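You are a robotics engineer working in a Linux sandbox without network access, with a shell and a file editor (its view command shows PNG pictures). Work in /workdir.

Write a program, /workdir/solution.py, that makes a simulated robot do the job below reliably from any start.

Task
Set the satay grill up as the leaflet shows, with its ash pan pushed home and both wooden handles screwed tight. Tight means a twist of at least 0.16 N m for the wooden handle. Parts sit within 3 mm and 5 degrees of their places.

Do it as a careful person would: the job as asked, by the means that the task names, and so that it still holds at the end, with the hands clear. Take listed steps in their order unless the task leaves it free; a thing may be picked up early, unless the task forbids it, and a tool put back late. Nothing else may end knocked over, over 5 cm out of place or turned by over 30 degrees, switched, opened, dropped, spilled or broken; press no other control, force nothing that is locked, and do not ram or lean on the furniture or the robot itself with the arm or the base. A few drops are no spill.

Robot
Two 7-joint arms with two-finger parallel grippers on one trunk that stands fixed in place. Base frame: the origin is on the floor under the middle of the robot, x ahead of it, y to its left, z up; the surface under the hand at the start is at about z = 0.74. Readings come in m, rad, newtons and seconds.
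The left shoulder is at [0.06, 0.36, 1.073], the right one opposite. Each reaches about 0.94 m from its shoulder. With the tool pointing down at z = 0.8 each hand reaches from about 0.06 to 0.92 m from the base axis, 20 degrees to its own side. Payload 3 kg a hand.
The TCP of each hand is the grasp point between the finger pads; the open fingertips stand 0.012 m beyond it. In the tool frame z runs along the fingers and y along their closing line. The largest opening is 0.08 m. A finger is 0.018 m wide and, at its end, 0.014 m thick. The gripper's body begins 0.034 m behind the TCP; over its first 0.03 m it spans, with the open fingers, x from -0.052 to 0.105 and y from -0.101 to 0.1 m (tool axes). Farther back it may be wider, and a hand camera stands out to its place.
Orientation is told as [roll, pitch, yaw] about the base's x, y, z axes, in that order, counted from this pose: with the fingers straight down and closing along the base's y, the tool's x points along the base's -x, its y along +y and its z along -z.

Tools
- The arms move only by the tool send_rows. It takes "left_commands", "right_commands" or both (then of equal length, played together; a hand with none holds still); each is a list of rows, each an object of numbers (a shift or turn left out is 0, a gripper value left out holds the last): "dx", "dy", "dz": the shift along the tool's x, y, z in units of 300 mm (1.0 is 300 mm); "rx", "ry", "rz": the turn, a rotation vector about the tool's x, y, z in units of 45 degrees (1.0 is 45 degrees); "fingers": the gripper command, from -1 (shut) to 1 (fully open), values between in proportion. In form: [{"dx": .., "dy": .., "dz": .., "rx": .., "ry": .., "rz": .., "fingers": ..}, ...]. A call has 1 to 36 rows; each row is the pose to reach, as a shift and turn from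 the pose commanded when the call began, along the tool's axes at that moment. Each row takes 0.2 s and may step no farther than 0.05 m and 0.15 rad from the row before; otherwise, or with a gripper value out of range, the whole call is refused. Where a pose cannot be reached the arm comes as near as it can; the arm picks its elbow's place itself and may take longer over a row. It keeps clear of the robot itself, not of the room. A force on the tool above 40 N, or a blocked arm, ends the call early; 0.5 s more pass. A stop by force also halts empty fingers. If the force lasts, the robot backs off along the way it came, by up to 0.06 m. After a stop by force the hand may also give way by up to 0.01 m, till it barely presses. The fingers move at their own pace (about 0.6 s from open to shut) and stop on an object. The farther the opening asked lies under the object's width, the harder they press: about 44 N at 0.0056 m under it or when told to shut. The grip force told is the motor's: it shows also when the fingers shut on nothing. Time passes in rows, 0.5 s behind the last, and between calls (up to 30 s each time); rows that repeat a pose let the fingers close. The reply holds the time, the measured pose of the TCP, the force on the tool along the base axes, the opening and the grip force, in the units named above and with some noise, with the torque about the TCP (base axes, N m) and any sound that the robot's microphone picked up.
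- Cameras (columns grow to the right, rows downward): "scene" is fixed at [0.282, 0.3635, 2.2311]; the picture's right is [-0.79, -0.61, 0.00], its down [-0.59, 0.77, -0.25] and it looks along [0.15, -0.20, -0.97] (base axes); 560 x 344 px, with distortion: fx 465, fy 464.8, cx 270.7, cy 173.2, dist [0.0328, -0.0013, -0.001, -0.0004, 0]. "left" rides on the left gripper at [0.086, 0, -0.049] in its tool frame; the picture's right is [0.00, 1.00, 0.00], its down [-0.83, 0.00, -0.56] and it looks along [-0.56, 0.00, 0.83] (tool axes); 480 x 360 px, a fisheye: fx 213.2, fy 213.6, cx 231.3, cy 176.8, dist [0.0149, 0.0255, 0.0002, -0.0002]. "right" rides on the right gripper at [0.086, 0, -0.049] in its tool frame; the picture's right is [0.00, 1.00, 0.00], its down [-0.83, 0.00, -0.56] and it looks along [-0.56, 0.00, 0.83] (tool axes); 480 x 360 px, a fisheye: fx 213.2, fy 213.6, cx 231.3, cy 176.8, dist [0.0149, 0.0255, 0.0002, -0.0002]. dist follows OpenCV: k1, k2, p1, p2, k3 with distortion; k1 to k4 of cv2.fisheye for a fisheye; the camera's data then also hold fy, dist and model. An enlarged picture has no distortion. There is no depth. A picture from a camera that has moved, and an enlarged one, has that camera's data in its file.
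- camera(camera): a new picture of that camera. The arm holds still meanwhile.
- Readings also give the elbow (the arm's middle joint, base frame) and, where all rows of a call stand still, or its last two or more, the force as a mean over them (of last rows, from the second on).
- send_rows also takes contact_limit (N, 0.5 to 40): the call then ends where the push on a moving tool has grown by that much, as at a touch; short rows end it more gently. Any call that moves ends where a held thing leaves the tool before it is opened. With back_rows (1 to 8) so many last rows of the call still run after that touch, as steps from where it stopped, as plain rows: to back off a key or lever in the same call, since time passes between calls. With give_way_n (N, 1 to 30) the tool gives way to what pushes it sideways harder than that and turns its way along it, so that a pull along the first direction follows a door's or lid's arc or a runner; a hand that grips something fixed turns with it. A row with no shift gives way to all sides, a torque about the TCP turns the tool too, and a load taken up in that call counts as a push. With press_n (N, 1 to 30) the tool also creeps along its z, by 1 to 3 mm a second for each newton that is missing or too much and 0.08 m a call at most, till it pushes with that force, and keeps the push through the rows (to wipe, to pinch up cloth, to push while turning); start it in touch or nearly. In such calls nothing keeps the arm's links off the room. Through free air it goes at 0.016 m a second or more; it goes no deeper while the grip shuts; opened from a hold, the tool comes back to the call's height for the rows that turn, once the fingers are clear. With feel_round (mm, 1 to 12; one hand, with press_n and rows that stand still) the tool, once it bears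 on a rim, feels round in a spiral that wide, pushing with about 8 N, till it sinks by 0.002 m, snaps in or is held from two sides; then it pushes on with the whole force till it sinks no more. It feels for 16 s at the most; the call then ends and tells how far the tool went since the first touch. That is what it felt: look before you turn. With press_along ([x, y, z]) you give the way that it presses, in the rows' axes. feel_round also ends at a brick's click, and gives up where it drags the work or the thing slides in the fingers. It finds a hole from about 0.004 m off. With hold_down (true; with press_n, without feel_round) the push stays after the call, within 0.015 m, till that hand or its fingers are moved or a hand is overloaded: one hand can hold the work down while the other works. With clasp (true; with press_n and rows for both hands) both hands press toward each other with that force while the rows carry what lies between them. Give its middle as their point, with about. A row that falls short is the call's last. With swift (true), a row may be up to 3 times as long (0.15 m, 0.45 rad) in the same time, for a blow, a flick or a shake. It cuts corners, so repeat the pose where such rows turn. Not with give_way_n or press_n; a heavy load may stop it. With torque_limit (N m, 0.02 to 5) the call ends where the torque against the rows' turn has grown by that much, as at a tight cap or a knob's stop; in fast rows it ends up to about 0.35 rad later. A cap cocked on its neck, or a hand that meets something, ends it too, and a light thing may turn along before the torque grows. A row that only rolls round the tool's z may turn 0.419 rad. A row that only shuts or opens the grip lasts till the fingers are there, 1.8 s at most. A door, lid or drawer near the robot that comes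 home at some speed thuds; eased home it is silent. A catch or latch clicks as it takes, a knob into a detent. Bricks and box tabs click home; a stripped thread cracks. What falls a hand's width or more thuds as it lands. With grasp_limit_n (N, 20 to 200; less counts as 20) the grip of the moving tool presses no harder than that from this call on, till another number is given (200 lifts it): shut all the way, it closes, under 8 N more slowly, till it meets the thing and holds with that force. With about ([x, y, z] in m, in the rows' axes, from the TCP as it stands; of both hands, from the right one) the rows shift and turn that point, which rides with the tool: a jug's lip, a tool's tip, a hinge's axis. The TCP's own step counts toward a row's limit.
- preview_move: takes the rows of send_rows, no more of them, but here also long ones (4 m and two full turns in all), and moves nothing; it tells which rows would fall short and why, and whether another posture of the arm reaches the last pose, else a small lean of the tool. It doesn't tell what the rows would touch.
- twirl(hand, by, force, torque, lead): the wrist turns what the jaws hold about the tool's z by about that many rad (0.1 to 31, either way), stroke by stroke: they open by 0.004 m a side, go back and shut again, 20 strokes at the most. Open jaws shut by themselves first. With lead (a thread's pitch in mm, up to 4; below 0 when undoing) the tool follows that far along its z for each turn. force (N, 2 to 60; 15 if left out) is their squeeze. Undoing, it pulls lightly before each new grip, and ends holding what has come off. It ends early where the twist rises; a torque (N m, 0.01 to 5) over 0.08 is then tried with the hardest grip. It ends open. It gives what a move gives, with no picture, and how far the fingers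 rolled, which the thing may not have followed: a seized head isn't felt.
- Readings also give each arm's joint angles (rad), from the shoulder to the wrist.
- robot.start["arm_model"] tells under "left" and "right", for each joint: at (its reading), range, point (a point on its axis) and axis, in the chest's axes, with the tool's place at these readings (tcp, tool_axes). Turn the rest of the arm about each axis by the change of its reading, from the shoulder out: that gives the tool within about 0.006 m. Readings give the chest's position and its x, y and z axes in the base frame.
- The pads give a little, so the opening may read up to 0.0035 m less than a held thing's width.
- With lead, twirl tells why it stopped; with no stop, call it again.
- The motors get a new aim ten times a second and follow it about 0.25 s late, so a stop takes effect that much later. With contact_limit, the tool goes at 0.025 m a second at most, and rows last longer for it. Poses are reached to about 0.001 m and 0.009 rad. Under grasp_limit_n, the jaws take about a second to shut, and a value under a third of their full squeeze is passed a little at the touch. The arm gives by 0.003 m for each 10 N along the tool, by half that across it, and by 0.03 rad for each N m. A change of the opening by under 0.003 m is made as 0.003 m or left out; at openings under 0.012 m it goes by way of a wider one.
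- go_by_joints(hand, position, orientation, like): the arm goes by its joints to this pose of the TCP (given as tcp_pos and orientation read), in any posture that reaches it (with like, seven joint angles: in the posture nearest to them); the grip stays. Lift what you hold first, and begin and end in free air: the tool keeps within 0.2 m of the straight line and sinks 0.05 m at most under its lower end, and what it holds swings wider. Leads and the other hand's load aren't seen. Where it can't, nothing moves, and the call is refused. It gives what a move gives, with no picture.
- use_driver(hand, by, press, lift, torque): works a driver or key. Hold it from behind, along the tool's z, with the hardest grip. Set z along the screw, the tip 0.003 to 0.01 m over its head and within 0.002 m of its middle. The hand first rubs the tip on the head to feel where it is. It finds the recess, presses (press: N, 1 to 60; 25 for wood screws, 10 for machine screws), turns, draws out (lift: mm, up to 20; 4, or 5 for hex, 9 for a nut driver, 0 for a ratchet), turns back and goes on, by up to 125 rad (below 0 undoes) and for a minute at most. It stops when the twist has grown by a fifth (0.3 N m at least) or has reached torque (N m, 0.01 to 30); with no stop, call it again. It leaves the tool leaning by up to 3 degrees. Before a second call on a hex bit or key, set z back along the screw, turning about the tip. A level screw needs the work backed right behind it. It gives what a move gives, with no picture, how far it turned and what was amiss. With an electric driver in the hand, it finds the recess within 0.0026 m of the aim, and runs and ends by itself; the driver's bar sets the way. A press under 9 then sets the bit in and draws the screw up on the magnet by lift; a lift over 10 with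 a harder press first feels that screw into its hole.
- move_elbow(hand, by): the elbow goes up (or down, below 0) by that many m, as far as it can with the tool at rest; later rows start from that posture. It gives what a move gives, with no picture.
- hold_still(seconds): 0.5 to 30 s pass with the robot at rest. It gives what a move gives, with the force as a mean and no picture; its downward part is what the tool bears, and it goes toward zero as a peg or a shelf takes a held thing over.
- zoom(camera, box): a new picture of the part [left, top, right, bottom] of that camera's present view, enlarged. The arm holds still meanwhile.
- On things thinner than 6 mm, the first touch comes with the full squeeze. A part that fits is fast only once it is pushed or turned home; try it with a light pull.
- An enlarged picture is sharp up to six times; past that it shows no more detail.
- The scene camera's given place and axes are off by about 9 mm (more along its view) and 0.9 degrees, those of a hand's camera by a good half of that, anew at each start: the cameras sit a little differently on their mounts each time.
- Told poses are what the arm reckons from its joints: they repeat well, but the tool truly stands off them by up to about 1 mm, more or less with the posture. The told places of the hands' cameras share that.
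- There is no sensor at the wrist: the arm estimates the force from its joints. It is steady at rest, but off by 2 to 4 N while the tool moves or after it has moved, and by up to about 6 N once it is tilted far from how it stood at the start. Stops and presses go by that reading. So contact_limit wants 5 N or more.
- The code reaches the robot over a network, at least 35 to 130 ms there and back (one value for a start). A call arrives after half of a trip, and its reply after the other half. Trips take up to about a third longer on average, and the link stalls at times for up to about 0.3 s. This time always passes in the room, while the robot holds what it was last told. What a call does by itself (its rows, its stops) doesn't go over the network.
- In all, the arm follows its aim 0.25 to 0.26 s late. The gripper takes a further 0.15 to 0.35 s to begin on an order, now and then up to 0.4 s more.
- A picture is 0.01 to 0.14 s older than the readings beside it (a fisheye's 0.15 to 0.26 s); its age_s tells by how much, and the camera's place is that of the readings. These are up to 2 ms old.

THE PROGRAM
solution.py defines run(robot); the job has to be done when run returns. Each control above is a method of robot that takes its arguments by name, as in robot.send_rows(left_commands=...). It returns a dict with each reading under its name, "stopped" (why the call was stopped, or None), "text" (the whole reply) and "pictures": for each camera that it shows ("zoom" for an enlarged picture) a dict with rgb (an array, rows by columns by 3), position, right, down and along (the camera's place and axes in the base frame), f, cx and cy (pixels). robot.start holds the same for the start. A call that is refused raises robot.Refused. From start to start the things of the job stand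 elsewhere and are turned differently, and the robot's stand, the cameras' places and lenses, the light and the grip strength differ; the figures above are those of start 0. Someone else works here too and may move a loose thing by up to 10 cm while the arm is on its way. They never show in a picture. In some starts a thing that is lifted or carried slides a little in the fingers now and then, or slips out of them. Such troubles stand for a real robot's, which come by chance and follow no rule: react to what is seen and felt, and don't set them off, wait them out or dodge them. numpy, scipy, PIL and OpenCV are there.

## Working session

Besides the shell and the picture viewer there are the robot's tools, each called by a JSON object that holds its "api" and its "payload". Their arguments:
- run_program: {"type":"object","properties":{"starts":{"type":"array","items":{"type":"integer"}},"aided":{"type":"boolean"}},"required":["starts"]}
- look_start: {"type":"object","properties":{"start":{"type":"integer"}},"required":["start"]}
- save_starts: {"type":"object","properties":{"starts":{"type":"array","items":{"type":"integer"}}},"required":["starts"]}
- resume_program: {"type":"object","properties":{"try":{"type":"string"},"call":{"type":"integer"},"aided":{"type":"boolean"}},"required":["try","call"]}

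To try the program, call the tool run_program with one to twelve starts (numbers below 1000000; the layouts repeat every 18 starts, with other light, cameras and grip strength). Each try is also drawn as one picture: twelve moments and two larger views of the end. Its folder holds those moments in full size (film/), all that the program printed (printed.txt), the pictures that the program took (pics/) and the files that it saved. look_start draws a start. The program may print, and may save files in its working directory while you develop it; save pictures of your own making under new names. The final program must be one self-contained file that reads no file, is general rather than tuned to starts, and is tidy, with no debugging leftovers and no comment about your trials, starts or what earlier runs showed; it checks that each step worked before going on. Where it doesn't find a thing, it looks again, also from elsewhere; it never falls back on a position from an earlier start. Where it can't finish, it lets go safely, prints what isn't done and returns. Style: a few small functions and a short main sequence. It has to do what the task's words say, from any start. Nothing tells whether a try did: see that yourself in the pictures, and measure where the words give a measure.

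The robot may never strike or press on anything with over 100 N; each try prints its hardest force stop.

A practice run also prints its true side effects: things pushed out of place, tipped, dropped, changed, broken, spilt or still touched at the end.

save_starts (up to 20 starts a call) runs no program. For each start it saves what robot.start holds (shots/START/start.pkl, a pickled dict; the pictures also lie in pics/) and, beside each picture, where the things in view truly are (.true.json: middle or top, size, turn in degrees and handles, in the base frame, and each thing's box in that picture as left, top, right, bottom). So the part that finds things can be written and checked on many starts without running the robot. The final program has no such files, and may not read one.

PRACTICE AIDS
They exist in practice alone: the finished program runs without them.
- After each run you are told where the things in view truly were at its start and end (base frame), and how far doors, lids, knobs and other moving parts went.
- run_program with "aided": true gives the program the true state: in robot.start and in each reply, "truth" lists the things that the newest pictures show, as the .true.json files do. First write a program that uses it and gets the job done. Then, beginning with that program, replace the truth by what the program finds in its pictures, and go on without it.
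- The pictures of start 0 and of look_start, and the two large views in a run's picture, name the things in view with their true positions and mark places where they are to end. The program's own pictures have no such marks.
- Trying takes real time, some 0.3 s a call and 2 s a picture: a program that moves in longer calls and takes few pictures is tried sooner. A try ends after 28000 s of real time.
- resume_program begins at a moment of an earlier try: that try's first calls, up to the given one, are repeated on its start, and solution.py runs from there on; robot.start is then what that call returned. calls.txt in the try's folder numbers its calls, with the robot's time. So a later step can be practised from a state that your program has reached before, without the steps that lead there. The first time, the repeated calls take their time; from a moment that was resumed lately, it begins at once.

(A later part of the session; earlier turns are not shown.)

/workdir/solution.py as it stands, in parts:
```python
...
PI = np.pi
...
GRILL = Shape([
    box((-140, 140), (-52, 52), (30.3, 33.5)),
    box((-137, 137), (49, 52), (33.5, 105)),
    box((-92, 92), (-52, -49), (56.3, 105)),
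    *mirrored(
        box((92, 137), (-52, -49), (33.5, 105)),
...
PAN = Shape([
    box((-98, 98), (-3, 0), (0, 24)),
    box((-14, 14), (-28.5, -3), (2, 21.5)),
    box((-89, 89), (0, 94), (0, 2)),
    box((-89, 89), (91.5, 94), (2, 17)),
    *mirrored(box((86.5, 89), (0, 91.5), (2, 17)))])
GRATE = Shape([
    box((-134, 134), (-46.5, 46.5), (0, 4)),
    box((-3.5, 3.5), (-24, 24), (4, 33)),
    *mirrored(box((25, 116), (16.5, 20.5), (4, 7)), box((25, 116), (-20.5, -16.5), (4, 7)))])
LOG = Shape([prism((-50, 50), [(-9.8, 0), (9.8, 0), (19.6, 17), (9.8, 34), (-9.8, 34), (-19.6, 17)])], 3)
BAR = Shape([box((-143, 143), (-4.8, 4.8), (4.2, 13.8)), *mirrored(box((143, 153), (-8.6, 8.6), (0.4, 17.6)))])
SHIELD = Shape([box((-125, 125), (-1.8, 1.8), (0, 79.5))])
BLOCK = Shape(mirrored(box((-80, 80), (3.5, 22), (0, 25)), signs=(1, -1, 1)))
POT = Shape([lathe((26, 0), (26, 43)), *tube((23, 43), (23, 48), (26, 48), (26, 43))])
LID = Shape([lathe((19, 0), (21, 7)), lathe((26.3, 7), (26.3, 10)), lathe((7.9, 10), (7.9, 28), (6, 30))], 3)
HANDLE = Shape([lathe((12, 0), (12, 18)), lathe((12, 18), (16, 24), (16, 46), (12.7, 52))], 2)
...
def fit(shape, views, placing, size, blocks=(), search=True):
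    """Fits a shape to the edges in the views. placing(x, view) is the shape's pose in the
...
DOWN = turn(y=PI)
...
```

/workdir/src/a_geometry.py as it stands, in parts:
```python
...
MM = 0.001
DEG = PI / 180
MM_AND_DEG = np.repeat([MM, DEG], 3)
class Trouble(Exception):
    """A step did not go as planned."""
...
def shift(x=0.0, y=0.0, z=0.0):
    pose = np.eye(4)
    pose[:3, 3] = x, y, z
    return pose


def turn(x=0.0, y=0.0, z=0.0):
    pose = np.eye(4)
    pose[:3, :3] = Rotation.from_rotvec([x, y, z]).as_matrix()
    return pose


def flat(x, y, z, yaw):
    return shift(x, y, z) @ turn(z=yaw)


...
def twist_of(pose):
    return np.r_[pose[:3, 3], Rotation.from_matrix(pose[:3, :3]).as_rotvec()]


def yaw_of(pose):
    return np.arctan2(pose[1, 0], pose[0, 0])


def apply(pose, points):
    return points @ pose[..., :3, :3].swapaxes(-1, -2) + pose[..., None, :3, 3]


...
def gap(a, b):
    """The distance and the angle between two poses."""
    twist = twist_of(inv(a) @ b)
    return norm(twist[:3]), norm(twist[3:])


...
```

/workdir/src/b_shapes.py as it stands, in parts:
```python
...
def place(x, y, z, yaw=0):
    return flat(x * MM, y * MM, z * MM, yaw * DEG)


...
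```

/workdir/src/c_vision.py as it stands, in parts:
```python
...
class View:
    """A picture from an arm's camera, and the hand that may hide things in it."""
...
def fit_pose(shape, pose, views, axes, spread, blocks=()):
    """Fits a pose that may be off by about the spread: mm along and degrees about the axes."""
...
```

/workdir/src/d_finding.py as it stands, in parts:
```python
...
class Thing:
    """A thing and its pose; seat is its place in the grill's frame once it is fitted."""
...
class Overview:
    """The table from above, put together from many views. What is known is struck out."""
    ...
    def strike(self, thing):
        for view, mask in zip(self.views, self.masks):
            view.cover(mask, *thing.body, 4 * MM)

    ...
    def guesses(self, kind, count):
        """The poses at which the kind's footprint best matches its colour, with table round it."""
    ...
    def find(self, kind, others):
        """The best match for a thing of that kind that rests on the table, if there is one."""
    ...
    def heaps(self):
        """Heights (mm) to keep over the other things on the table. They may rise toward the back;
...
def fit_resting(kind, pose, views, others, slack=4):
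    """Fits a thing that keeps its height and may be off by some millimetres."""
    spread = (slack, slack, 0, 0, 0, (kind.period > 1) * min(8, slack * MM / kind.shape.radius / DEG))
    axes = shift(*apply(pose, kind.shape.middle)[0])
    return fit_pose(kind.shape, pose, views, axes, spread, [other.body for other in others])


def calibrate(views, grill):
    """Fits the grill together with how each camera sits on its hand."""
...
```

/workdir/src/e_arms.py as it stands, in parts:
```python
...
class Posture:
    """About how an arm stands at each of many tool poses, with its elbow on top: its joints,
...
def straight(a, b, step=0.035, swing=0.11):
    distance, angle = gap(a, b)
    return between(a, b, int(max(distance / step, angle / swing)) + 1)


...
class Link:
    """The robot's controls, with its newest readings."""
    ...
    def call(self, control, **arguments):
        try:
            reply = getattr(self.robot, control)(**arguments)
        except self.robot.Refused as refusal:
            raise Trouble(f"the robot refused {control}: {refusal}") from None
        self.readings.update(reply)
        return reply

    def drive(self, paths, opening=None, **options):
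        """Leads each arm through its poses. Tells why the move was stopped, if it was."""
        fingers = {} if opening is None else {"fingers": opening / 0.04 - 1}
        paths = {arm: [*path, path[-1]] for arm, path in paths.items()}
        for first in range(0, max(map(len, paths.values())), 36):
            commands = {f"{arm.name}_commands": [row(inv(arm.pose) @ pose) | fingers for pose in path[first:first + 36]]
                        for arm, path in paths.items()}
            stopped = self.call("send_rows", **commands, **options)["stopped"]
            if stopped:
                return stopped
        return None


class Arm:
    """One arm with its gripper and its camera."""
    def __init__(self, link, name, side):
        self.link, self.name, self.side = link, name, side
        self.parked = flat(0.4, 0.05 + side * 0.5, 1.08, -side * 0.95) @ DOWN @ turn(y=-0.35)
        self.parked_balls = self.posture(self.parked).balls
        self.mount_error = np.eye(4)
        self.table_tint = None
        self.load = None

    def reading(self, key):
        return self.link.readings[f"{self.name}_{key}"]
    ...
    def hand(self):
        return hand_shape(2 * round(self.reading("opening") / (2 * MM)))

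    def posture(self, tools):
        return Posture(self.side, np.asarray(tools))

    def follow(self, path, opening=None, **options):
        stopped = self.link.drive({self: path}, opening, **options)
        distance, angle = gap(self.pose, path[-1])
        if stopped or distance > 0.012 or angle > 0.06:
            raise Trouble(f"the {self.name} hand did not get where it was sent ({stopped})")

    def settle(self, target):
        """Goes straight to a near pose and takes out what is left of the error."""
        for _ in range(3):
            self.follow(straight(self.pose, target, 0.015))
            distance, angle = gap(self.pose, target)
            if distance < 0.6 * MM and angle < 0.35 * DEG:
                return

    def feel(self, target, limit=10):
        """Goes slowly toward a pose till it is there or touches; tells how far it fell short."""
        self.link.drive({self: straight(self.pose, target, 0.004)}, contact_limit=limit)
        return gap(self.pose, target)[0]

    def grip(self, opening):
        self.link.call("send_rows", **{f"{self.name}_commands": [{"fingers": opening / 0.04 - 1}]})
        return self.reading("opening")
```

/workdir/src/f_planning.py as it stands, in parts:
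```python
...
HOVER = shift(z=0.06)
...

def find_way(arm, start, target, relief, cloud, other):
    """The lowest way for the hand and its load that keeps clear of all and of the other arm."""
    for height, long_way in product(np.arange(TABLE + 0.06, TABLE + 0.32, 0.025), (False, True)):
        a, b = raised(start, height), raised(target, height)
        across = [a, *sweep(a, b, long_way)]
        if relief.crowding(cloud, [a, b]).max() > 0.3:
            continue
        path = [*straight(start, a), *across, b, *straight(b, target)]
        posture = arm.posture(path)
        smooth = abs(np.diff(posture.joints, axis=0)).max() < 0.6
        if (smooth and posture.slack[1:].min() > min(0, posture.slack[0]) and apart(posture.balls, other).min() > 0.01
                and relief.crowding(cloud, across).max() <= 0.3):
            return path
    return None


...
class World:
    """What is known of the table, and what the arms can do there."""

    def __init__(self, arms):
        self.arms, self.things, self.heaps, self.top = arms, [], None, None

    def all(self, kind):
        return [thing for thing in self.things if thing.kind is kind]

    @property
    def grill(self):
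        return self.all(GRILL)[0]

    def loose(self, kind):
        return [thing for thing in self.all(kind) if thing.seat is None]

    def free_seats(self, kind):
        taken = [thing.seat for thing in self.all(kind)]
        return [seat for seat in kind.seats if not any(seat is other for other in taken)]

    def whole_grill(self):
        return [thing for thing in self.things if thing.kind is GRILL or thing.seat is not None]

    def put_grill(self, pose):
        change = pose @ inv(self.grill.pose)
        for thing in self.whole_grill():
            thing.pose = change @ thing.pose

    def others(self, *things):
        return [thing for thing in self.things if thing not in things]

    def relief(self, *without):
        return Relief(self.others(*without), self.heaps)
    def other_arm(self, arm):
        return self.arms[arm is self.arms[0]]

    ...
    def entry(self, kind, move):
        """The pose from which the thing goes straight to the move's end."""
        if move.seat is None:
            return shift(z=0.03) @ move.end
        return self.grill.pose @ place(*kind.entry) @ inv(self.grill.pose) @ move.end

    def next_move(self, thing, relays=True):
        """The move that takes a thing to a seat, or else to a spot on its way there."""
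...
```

View /workdir/start0/pics/000_scene.png

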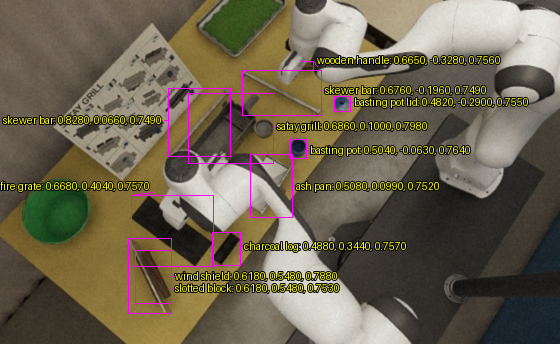

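View /workdir/pics/w0.png

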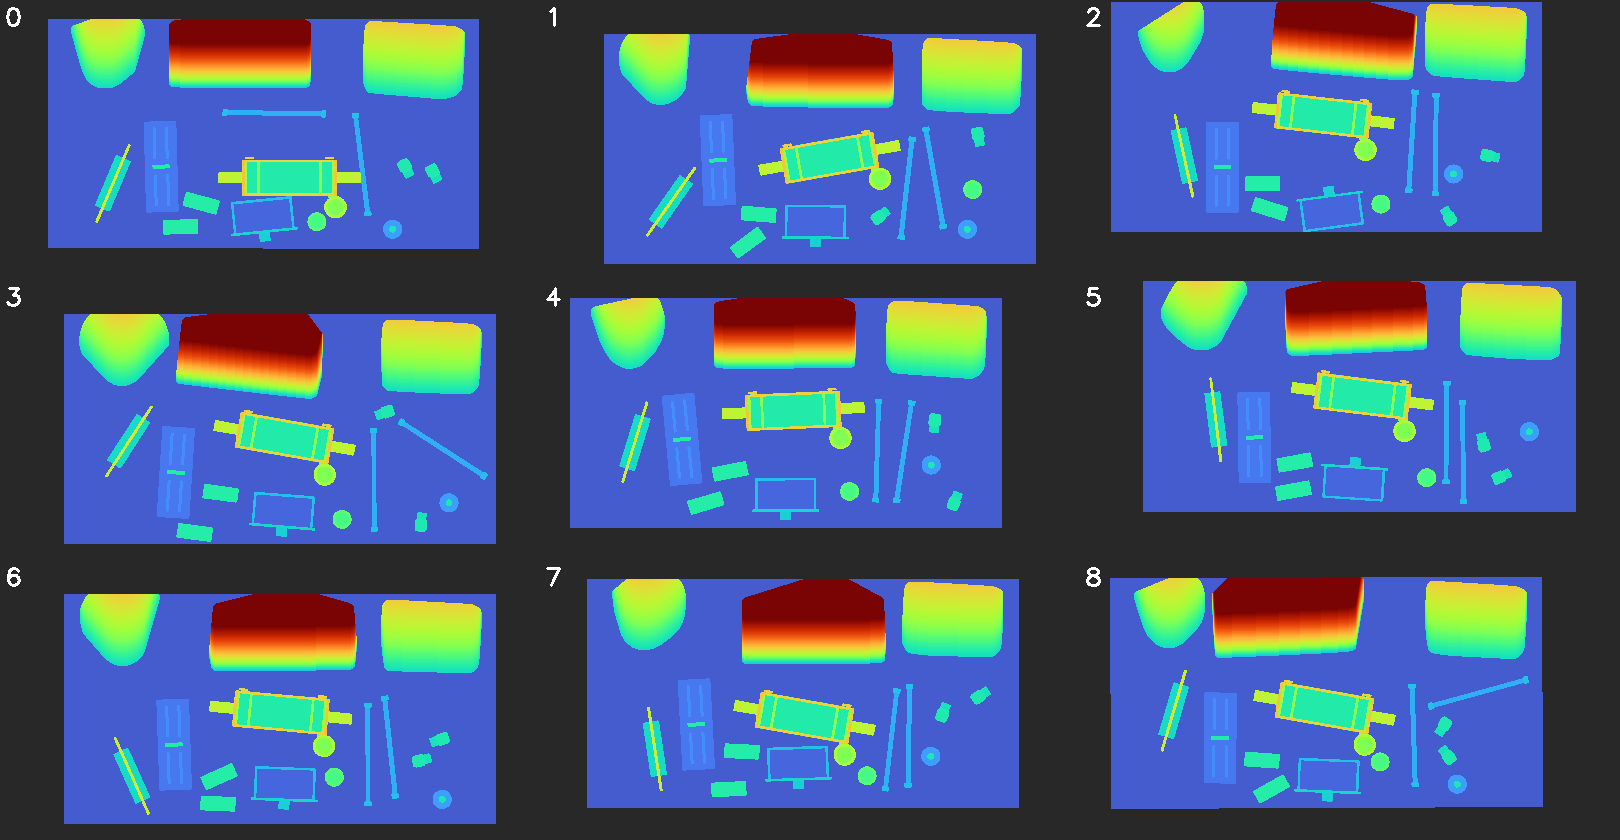

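View /workdir/pics/w9.png

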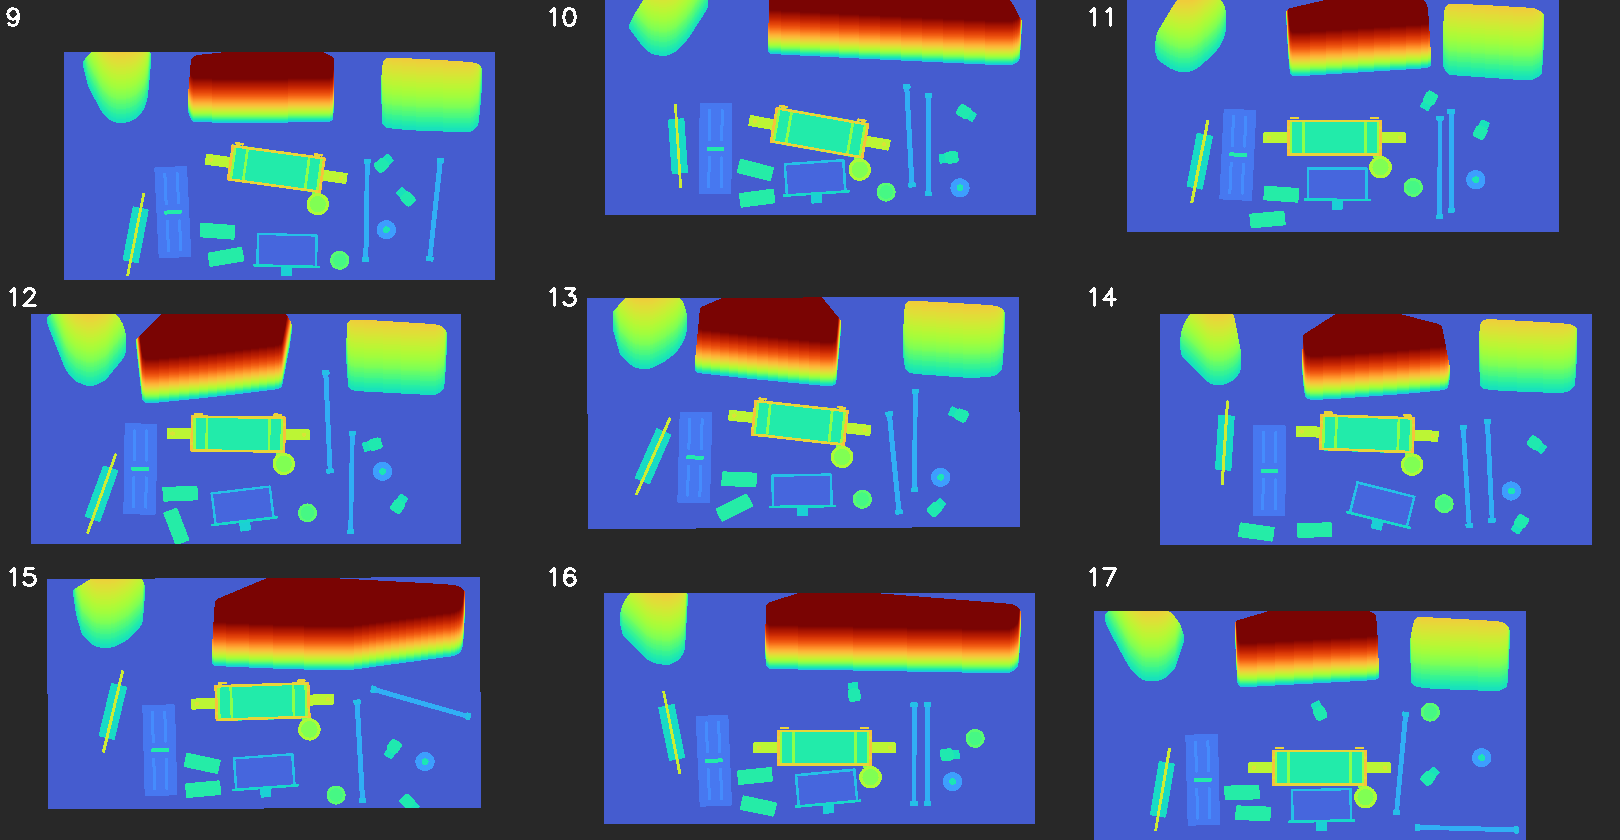

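```bash
cd /workdir && cat > src/g_steps.py <<'EOF'


# ---------------------------------------------------------------- looking and travelling

LOOKOUTS = [(0.52, 0.12, 1.05, 0), (0.62, -0.08, 1.03, 55), (0.73, 0.06, 1.03, -180), (0.73, 0.42, 1.05, -90),
            (0.5, 0.52, 1.08, 0)]
SEARCH_ORDER = [GRATE, PAN, LOG, POT, LID, HANDLE, BAR]
SEEN = 0.45


def travel(world, arm, target):
    """Takes the hand and its load to a pose, if need be by way of its parking place."""
    relief, other = world.relief(arm.load), world.other_arm(arm).balls
    lowest = 0.06 if arm.load else 0.15
    for stops in ([target], [arm.parked, target]):
        ways = [find_way(arm, a, b, relief, arm.cloud, other, lowest) for a, b in zip([arm.pose, *stops], stops)]
        if all(ways):
            return arm.follow(sum(ways, []))
    raise Trouble(f"the {arm.name} hand has no clear way")


def park(world, *arms):
    for arm in arms:
        if gap(arm.pose, arm.parked)[0] > 0.01:
            travel(world, arm, arm.parked)


def look_round(world):
    views = []
    park(world, *world.arms)
    for arm in world.arms:
        for x, y, z, yaw in LOOKOUTS:
            travel(world, arm, flat(x, arm.side * y + 0.03, z, arm.side * yaw * DEG) @ DOWN)
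            views.append(arm.look())
        park(world, arm)
        views.append(arm.look())
    return views


def survey(world):
    """Finds everything anew."""
    views = look_round(world)
    fitted = [(thing.kind, inv(world.grill.pose) @ thing.pose, thing.seat) for thing in world.whole_grill()[1:]]
    share, pose, errors = max((calibrate(views, guess) for guess, _ in Overview(views).guesses(GRILL, 3)), key=lambda fit: fit[0])
    if share < SEEN:
        raise Trouble("the grill was not found")
    for arm in world.arms:
        arm.mount_error = errors[arm]
    things = [Thing(GRILL, pose)] + [Thing(kind, pose @ within, seat) for kind, within, seat in fitted]
    overview = Overview(views)
    for thing in things:
        overview.strike(thing)
    for kind in [kind for kind in SEARCH_ORDER for _ in kind.seats] + [BLOCK]:
        if sum(thing.kind is kind for thing in things) < max(1, len(kind.seats)) and (thing := overview.find(kind, things)):
            things.append(thing)
            overview.strike(thing)
    if things[-1].kind is BLOCK and not any(thing.kind is SHIELD for thing in things):
        block = things[-1].pose
        pose, share = fit_pose(SHIELD.shape, block @ place(0, 0, 8), views, block, (15, 1, 0, 0, 0, 0.5), [t.body for t in things])
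        if share > SEEN:
            things.append(Thing(SHIELD, pose))
            overview.strike(things[-1])
    world.things, world.heaps, world.top = things, overview.heaps(), overview.top


def refit(world, thing, views):
    """Corrects the pose of a thing that should still be about where it was."""
    pose, share = fit_resting(thing.kind, thing.pose, views, world.others(thing), 2)
    if share < SEEN:
        raise Trouble(f"the {thing.kind.name} is no longer where it was")
    if thing is world.grill:
        world.put_grill(pose)
    else:
        thing.pose = pose


def refit_load(world, arm, view):
    """Sees how the load lies between the fingers."""
    thing = arm.load
    blocks = [other.body for other in world.others(thing)]
    pose, share = fit_pose(thing.kind.shape, arm.pose @ arm.held, [view], arm.pose, (3, 0.5, 3, 0.5, 4, 0.3), blocks)
    if share < SEEN:
        raise Trouble(f"the {thing.kind.name} does not lie well in the fingers")
    thing.pose, arm.held = pose, inv(arm.pose) @ pose


# ---------------------------------------------------------------- picking up and putting down

def pick(world, thing, move):
    arm, grasp = move.arm, move.grasp
    thing.pose = move.start
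    park(world, world.other_arm(arm))
    arm.grip(grasp.opening * MM)
    travel(world, arm, HOVER @ thing.pose @ grasp.taking)
    refit(world, thing, [arm.look()])
    arm.settle(shift(z=0.03) @ thing.pose @ grasp.taking)
    refit(world, thing, [arm.look()])
    if arm.feel(thing.pose @ grasp.taking) > 2 * MM:
        raise Trouble(f"the hand met something on its way to the {thing.kind.name}")
    if not -6 < arm.grip(0) / MM - grasp.width < 3:
        raise Trouble(f"the fingers missed the {thing.kind.name}")
    arm.load, arm.held = thing, inv(grasp.pose)
    arm.follow(straight(arm.pose, shift(z=0.02) @ arm.pose, 0.007))
    refit_load(world, arm, arm.look())


def line_up(world, arm, within):
    """Brings the load to a pose in the grill's frame, by sight."""
    for _ in range(4):
        view = arm.look()
        refit_load(world, arm, view)
        refit(world, world.grill, [view])
        distance, angle = gap(arm.load.pose, world.grill.pose @ within)
        arm.settle(world.grill.pose @ within @ inv(arm.held))
        if distance < 2.5 * MM and angle < 1.5 * DEG:
            return
    raise Trouble(f"the {arm.load.kind.name} could not be lined up")


def release(arm, opening):
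    arm.load.pose, arm.load = arm.pose @ arm.held, None
    arm.grip(opening * MM)


def withdraw(arm):
    arm.follow(straight(arm.pose, HOVER @ arm.pose, 0.012))


def put_aside(world, move):
    arm = move.arm
    travel(world, arm, shift(z=0.03) @ move.end @ inv(arm.held))
    refit_load(world, arm, arm.look())
    arm.settle(shift(z=0.015) @ move.end @ inv(arm.held))
    arm.feel(shift(z=-1 * MM) @ move.end @ inv(arm.held))
    thing = arm.load
    release(arm, move.grasp.opening)
    thing.pose = move.end
    withdraw(arm)


def screw_on(arm, seat):
    """Feels the handle onto its stud and turns it till it is tight."""
    arm.feel(shift(z=11 * MM) @ seat @ inv(arm.held))
    arm.link.call("send_rows", **{f"{arm.name}_commands": [{}] * 4}, press_n=10, feel_round=4)
    if (arm.pose @ arm.held)[2, 3] - seat[2, 3] > 7 * MM:
        raise Trouble("the handle did not go onto its stud")
    thing = arm.load
    release(arm, 40)
    arm.settle(flat(*thing.pose[:3, 3], yaw_of(thing.pose)) @ HANDLE.grasps[0].pose)
    for _ in range(3):
        reply = arm.link.call("twirl", hand=arm.name, by=25, lead=1.25, torque=0.3)
        if "rose to the torque" in reply["text"]:
            return
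    raise Trouble("the handle did not get tight")


def fit_in(world, move):
    arm, thing, kind = move.arm, move.arm.load, move.arm.load.kind
    within = inv(world.grill.pose) @ move.end
    travel(world, arm, world.entry(kind, move) @ inv(arm.held))
    line_up(world, arm, place(*kind.entry) @ within)
    seat = world.grill.pose @ within
    if kind is HANDLE:
        screw_on(arm, seat)
    else:
        if arm.feel(shift(z=2 * MM * (kind is PAN)) @ seat @ inv(arm.held)) > 2 * MM:
            raise Trouble(f"the {kind.name} did not go into its place")
        release(arm, move.grasp.opening)
    thing.pose, thing.seat = seat, move.seat
    withdraw(arm)
    check_seated(world, thing, [arm.look()])


def check_seated(world, thing, views):
    refit(world, world.grill, views)
    axes = shift(*thing.middle) @ turn(z=yaw_of(world.grill.pose))
    spread = (2, 2, 2, 1, 1, thing.kind.spin > 30)
    pose, share = fit_pose(thing.kind.shape, thing.pose, views, axes, spread, [other.body for other in world.others(thing)])
    return share, twist_of(inv(axes) @ pose @ inv(thing.pose) @ axes) / MM_AND_DEG


def install(world, kind):
    """Brings all things of a kind to their seats."""
    for _ in range(8):
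        if not world.loose(kind):
            return
        cost, move, thing = min(((*world.next_move(thing), thing) for thing in world.loose(kind)), key=lambda plan: plan[0])
        if move is None:
            break
        pick(world, thing, move)
        (put_aside if move.seat is None else fit_in)(world, move)
    raise Trouble(f"no way was found to fit the {kind.name}")
EOF
cat > src/h_main.py <<'EOF'


def run(robot):
    link = Link(robot)
    world = World([Arm(link, "left", 1), Arm(link, "right", -1)])
    survey(world)
    for kind in LEAFLET_ORDER:
        install(world, kind)
    park(world, *world.arms)
EOF
python - <<'EOF'
import re
p='/workdir/src/e_arms.py'; s=open(p).read()
s=s.replace("""        self.load = None

""","""        self.load = None    # the thing between the fingers
        self.held = None    # ... and its pose in the tool's frame

""")
s=s.replace('''    def posture(self, tools):
        return Posture(self.side, np.asarray(tools))
''','''    @property
    def cloud(self):
        """Points on the hand and on its load, in the tool's frame."""
        load = [apply(self.held, self.load.kind.shape.cloud)] if self.load else []
        return np.vstack([self.hand.cloud, *load])

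    @property
    def balls(self):
        return self.posture(self.pose).balls

    def posture(self, tools):
        return Posture(self.side, np.asarray(tools))

    def look(self):
        return View(self.link.call("camera", camera=self.name)["pictures"][self.name], self)
''')
open(p,'w').write(s)
p='/workdir/src/f_planning.py'; s=open(p).read()
s=s.replace("def find_way(arm, start, target, relief, cloud, other):","def find_way(arm, start, target, relief, cloud, other, lowest=0.06):")
s=s.replace("np.arange(TABLE + 0.06, TABLE + 0.32, 0.025)","TABLE + np.arange(lowest, 0.32, 0.025)")
s=s.replace("self.arms, self.things, self.heaps, self.top = arms, [], None, None","self.arms, self.things, self.heaps, self.top = arms, [], np.zeros(CELLS.shape[:2]), None")
open(p,'w').write(s)
EOF
cat runs/011_start6/calls.txt | tail -30; grep -n "truth" -m3 runs/012_start0/printed.txt; python - <<'EOF'
import pickle
D=pickle.load(open('/workdir/runs/012_start0/survey.pkl','rb'))
print(D[2].keys()); print(D[2]['pic'].keys()); print(D[2]['truth'][:3])
EOF
ls runs/012_start0 runs/012_start0/pics | head -50
```

```text
99 239.9 s hold_still
100 240.0 s camera
101 241.2 s send_rows
102 242.5 s send_rows
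103 244.6 s send_rows
104 245.8 s send_rows
105 249.8 s send_rows
106 251.4 s send_rows
107 253.0 s send_rows
108 255.6 s hold_still
109 255.7 s camera
110 255.8 s zoom
111 258.6 s send_rows
112 258.6 s camera
113 258.8 s zoom
114 258.8 s camera
115 258.9 s zoom
116 262.5 s send_rows
117 262.6 s camera
118 262.7 s zoom
119 266.1 s send_rows
120 267.6 s hold_still
121 267.7 s camera
122 267.8 s zoom
123 270.7 s send_rows
124 272.3 s hold_still
125 272.4 s camera
126 272.5 s zoom
127 274.1 s send_rows
128 275.1 s send_rows
dict_keys(['tag', 'hand', 'pic', 'tool', 'opening', 'truth', 'q', 'other'])
dict_keys(['position', 'right', 'down', 'along', 'f', 'cx', 'cy', 'fy', 'dist', 'model', 'age_s', 'rgb'])
[{'name': 'satay grill', 'centre': [0.686, 0.1, 0.798], 'size': [0.424, 0.18, 0.117], 'yaw': -90.0, 'tilt': 0, 'foot_top_z': [0.74, 0.857]}, {'name': 'ash pan', 'centre': [0.508, 0.099, 0.752], 'size': [0.196, 0.123, 0.024], 'yaw': -84.0, 'tilt': 0, 'foot_top_z': [0.74, 0.764]}, {'name': 'fire grate', 'centre': [0.668, 0.404, 0.757], 'size': [0.268, 0.093, 0.034], 'yaw': 1.0, 'tilt': 0, 'foot_top_z': [0.74, 0.774]}]
runs/012_start0:
calls.txt
film
film.png
pics
printed.txt
solution.py
survey.pkl

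runs/012_start0/pics:
000_left.json
000_left.png
000_right.json
000_right.png
000_scene.json
000_scene.png
004_left.json
004_left.png
006_left.json
006_left.png
009_left.json
009_left.png
011_left.json
011_left.png
015_left.json
015_left.png
017_left.json
017_left.png
018_zoom.json
018_zoom.png
021_right.json
021_right.png
023_right.json
023_right.png
026_right.json
026_right.png
028_right.json
028_right.png
032_right.json
032_right.png
034_right.json
034_right.png
037_right.json
037_right.png
```

```bash
cd /workdir && cat > dev/log.py <<'EOF'


# ======== development logging (not part of the final program)
import pickle, time, traceback, os
_log = open('log.txt', 'w'); _state = dict(calls=0, truth=[], t=0, world=None)
def log(*a):
    print('[%d %.0fs]' % (_state['calls'], _state['t']), *a, file=_log, flush=True)
def _r(v, n=1): return np.round(np.asarray(v, float), n).tolist()
def true_pose(t):
    n=t['name'].split()[-1]; P=flat(*t['centre'][:2],t['foot_top_z'][0],t['yaw']*DEG)
    if n=='grill': return n,GRILL,P@shift(y=0.0295)
    if n=='pan': return n,PAN,P@shift(y=-0.033)
    if n=='handle': return n,HANDLE,(flat(*t['centre'],t['yaw']*DEG)@turn(y=-PI/2) if t['tilt']>45 else flat(*t['centre'],0))@shift(z=-0.0265)
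    if n=='block': return n,BLOCK,P@turn(z=PI/2)
    return n,dict(grate=GRATE,log=LOG,bar=BAR,shield=SHIELD,pot=POT,lid=LID).get(n),P
def _versus(shape, pose):
    c = apply(pose, shape.middle)[0]; best = None
    for t in _state['truth']:
        n, K, P = true_pose(t)
        if K is not None and K.shape is shape:
            tc = apply(P, shape.middle)[0] if K is GRILL else np.array(t['centre'])
            if best is None or norm(c - tc) < norm(best[0]): best = (c - tc, t)
    return '' if best is None else 'err %s tilt %s/%.1f yaw %s/%.1f' % (_r(best[0] / MM), best[1]['tilt'], np.arccos(np.clip(pose[2, 2], -1, 1)) / DEG, best[1]['yaw'], yaw_of(pose) / DEG)
_call = Link.call
def call(self, control, **kw):
    _state['calls'] += 1
    r = _call(self, control, **kw)
    _state['t'] = r.get('t', _state['t'])
    if r.get('truth') and control in ('camera', 'zoom'): _state['truth'] = r['truth']
    extra = [l for l in r['text'].split('\n') if l and not l.startswith(('left_', 'right_', 't:', 'chest', 'truth')) and control not in ('camera', 'zoom')]
    opts = {k: v for k, v in kw.items() if 'commands' not in k}
    if r.get('stopped') or extra or (opts and control not in ('camera', 'zoom')):
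        hands = [h for h in ('left', 'right') if h + '_commands' in kw or kw.get('hand') == h]
        log('  ', control, opts, r.get('stopped') or '', ' / '.join(extra)[:400], [(_r(r[h + '_contact_force']), r[h + '_opening']) for h in hands])
    return r
Link.call = call
_fit_pose = fit_pose
_names = {id(k.shape): k.name for k in LEAFLET_ORDER + [GRILL, BLOCK]}
def fit_pose(shape, pose, views, axes, spread, blocks=(), **kw):
    p, q = _fit_pose(shape, pose, views, axes, spread, blocks, **kw)
    if len(views) < 4:
        import sys
        f = sys._getframe(1); who = f.f_code.co_name if f.f_code.co_name != 'fit_resting' else f.f_back.f_code.co_name
        log('   fit', who, _names[id(shape)], 'q %.2f' % q, 'chg', _r(twist_of(inv(axes) @ p @ inv(pose) @ axes) / MM_AND_DEG), _versus(shape, p))
        _state.setdefault('fits', []).append((_state['calls'], _names[id(shape)], pose, p, axes, spread, [v.pose for v in views], [v.tool for v in views]))
    return p, q
def dump(world):
    pickle.dump(dict(things=[(t.kind.name, t.pose, None if t.seat is None else [i for i, s in enumerate(t.kind.seats) if s is t.seat][0]) for t in world.things],
                     heaps=world.heaps.astype(np.uint16), top=world.top, arms=[(a.mount_error, a.table_tint) for a in world.arms]), open('state%03d.pkl' % _state['calls'], 'wb'))
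def restore(world, path):
    d = pickle.load(open(path, 'rb')); K = {k.name: k for k in LEAFLET_ORDER + [GRILL, BLOCK]}
    world.things = [Thing(K[n], p, None if s is None else K[n].seats[s]) for n, p, s in d['things']]; world.heaps = d['heaps'].astype(float); world.top = d['top']
    for a, (m, t) in zip(world.arms, d['arms']): a.mount_error, a.table_tint = m, t
def _wrap(name):
    f = globals().get(name)
    if f is None: return
    def g(*a, **k):
        w = a[0] if isinstance(a[0], World) else None; t0 = time.process_time()
        if name == 'survey' and RESUME and not _state.get('resumed'):
            _state['resumed'] = True; restore(w, '/workdir/runs/%s/state%03d.pkl' % RESUME); _state['calls'] = RESUME[1]; return
        if name == 'pick':
            dump(w); m = a[2]; k_ = a[1].kind
            log('PICK', k_.name, m.arm.name, 'grasp', [i for i, x in enumerate(k_.grasps) if x is m.grasp], 'from', _r(m.start[:3, 3], 3), 'to', _r(m.end[:3, 3], 3), 'seat' if m.seat is not None else 'spot')
        else: log(name.upper(), *[x.kind.name if isinstance(x, Thing) else x.name for x in a if isinstance(x, (Thing, Kind, Arm))])
        try: r = f(*a, **k)
        except Trouble as e:
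            log('TROUBLE in', name, e); raise
        if name == 'survey':
            log('  found', [(t.kind.name.split()[-1], 'S' * (t.seat is not None)) for t in w.things], [_r(twist_of(x.mount_error) / MM_AND_DEG) for x in w.arms], 'cpu %.0f' % (time.process_time() - t0)); dump(w)
        return r
    globals()[name] = g
for _n in ('survey', 'pick', 'put_aside', 'fit_in', 'carry_grill', 'let_go', 'screw_on', 'push_home'): _wrap(_n)
_run = run
def run(robot):
    try: _run(robot)
    except Exception:
        log(traceback.format_exc()); print(traceback.format_exc()[-600:])
    pickle.dump(_state.get('fits'), open('fits.pkl', 'wb')); log('END')
EOF
cat > mk.sh <<'EOF'
#!/bin/bash
# mk.sh [try call] : development build;  mk.sh final : clean build
cd /workdir
if [ "$1" = final ]; then cat src/[a-h]_*.py > solution.py; exit; fi
cat src/[a-h]_*.py > solution.py
if [ -n "$1" ]; then echo "RESUME = ('$1', $2)" >> solution.py; else echo "RESUME = None" >> solution.py; fi
cat dev/log.py >> solution.py
[ -f dev/extra.py ] && cat dev/extra.py >> solution.py
python -m py_compile solution.py
EOF
chmod +x mk.sh && ./mk.sh && wc solution.py
```

```text
 1324  7780 62368 solution.py
```

{"api": "run_program", "payload": {"starts": [14,12], "aided": true}}

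```text
start 14: the program ran to its end; ended at 443 s after 127 calls; force stops 0; side effects: grill ash is still touched; picture: runs/014_start14/film.png
truly, at the start (base frame, m): satay grill middle [0.678, 0.028, 0.798], turned -92.0 degrees; ash pan middle [0.482, -0.016, 0.752], turned -104.0 degrees; fire grate middle [0.596, 0.32, 0.757], turned 0.0 degrees; charcoal log middle [0.418, 0.185, 0.757], turned -89.0 degrees; skewer bar middle [0.579, -0.27, 0.749], turned 4.0 degrees; charcoal log middle [0.413, 0.359, 0.757], turned 82.0 degrees; skewer bar middle [0.596, -0.341, 0.749], turned 3.0 degrees; wind shield middle [0.679, 0.454, 0.788], turned -4.0 degrees; basting pot middle [0.498, -0.205, 0.764], turned 0.0 degrees; basting pot lid middle [0.536, -0.406, 0.755], turned -103.0 degrees; wooden handle middle [0.438, -0.432, 0.756], turned 147.0 degrees; wooden handle middle [0.675, -0.481, 0.756], turned -128.0 degrees
truly, at the end (base frame, m): satay grill middle [0.68, 0.026, 0.798], turned -95.0 degrees; ash pan middle [0.595, 0.031, 0.786], turned -95.0 degrees; fire grate middle [0.596, 0.32, 0.757], turned 0.0 degrees; charcoal log middle [0.418, 0.185, 0.757], turned -89.0 degrees; skewer bar middle [0.579, -0.27, 0.749], turned 4.0 degrees; charcoal log middle [0.413, 0.359, 0.757], turned 82.0 degrees; skewer bar middle [0.596, -0.341, 0.749], turned 3.0 degrees; wind shield middle [0.679, 0.454, 0.788], turned -4.0 degrees; basting pot middle [0.498, -0.205, 0.764], turned 0.0 degrees; wooden handle middle [0.691, -0.173, 0.847], turned 86.0 degrees; wooden handle middle [0.728, 0.219, 0.847], turned 171.0 degrees; grill leaflet middle [0.918, 0.005, 0.873], turned -86.0 degrees; slotted block middle [0.679, 0.454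, 0.753], turned -94.0 degrees
l last):
  File "solution.py", line 1321, in run
    try: _run(robot)
         ~~~~^^^^^^^
  File "solution.py", line 1244, in run
    install(world, kind)
    ~~~~~~~^^^^^^^^^^^^^
  File "solution.py", line 1235, in install
    (put_aside if move.seat is None else fit_in)(world, move)
    ~~~~~~~~~~~~~~~~~~~~~~~~~~~~~~~~~~~~~~~~~~~~^^^^^^^^^^^^^
  File "solution.py", line 1311, in g
    try: r = f(*a, **k)
             ~^^^^^^^^^
  File "solution.py", line 1211, in fit_in
    raise Trouble(f"the {kind.name} did not go into its place")
<run_path>.Trouble: the ash pan did not go into its place

start 12: the program ran to its end; ended at 105 s after 31 calls; force stops 0; side effects: none; picture: runs/014_start12/film.png
truly, at the start (base frame, m): satay grill middle [0.676, 0.174, 0.798], turned -91.0 degrees; ash pan middle [0.478, 0.159, 0.752], turned -83.0 degrees; fire grate middle [0.601, 0.468, 0.757], turned -1.0 degrees; charcoal log middle [0.429, 0.36, 0.757], turned 21.0 degrees; skewer bar middle [0.743, -0.095, 0.749], turned 3.0 degrees; charcoal log middle [0.526, 0.347, 0.757], turned -88.0 degrees; skewer bar middle [0.561, -0.166, 0.749], turned -1.0 degrees; wind shield middle [0.527, 0.583, 0.788], turned -20.0 degrees; basting pot middle [0.47, -0.035, 0.764], turned -68.0 degrees; basting pot lid middle [0.595, -0.26, 0.755], turned 175.0 degrees; wooden handle middle [0.674, -0.23, 0.756], turned 106.0 degrees; wooden handle middle [0.497, -0.311, 0.756], turned -33.0 degrees; grill leaflet middle [0.915, 0.26, 0.873], turned -83.0 degrees; satay tray middle [0.92, -0.3, 0.751], turned -93.0 degrees
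truly, at the end (base frame, m): satay grill middle [0.676, 0.174, 0.798], turned -91.0 degrees; ash pan middle [0.478, 0.159, 0.752], turned -83.0 degrees; fire grate middle [0.601, 0.468, 0.757], turned -1.0 degrees; charcoal log middle [0.429, 0.36, 0.757], turned 21.0 degrees; skewer bar middle [0.743, -0.095, 0.749], turned 3.0 degrees; charcoal log middle [0.526, 0.347, 0.757], turned -88.0 degrees; skewer bar middle [0.561, -0.166, 0.749], turned -1.0 degrees; wind shield middle [0.527, 0.583, 0.788], turned -20.0 degrees; basting pot middle [0.47, -0.035, 0.764], turned -68.0 degrees; basting pot lid middle [0.595, -0.26, 0.755], turned 175.0 degrees; wooden handle middle [0.74, -0.208, 0.756], turned -170.0 degrees; wooden handle middle [0.497, -0.311, 0.756], turned -33.0 degrees; satay tray middle [0.92, -0.3, 0.751], turned -93.0 degrees; slotted block middle [0.527, 0.583, 0.753], turned -110.0 degrees
(robot)
         ~~~~^^^^^^^
  File "solution.py", line 1244, in run
    install(world, kind)
    ~~~~~~~^^^^^^^^^^^^^
  File "solution.py", line 1234, in install
    pick(world, thing, move)
    ~~~~^^^^^^^^^^^^^^^^^^^^
  File "solution.py", line 1311, in g
    try: r = f(*a, **k)
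             ~^^^^^^^^^
  File "solution.py", line 1139, in pick
    refit(world, thing, [arm.look()])
    ~~~~~^^^^^^^^^^^^^^^^^^^^^^^^^^^^
  File "solution.py", line 1114, in refit
    raise Trouble(f"the {thing.kind.name} is no longer where it was")
<run_path>.Trouble: the wooden handle is no longer where it was
```

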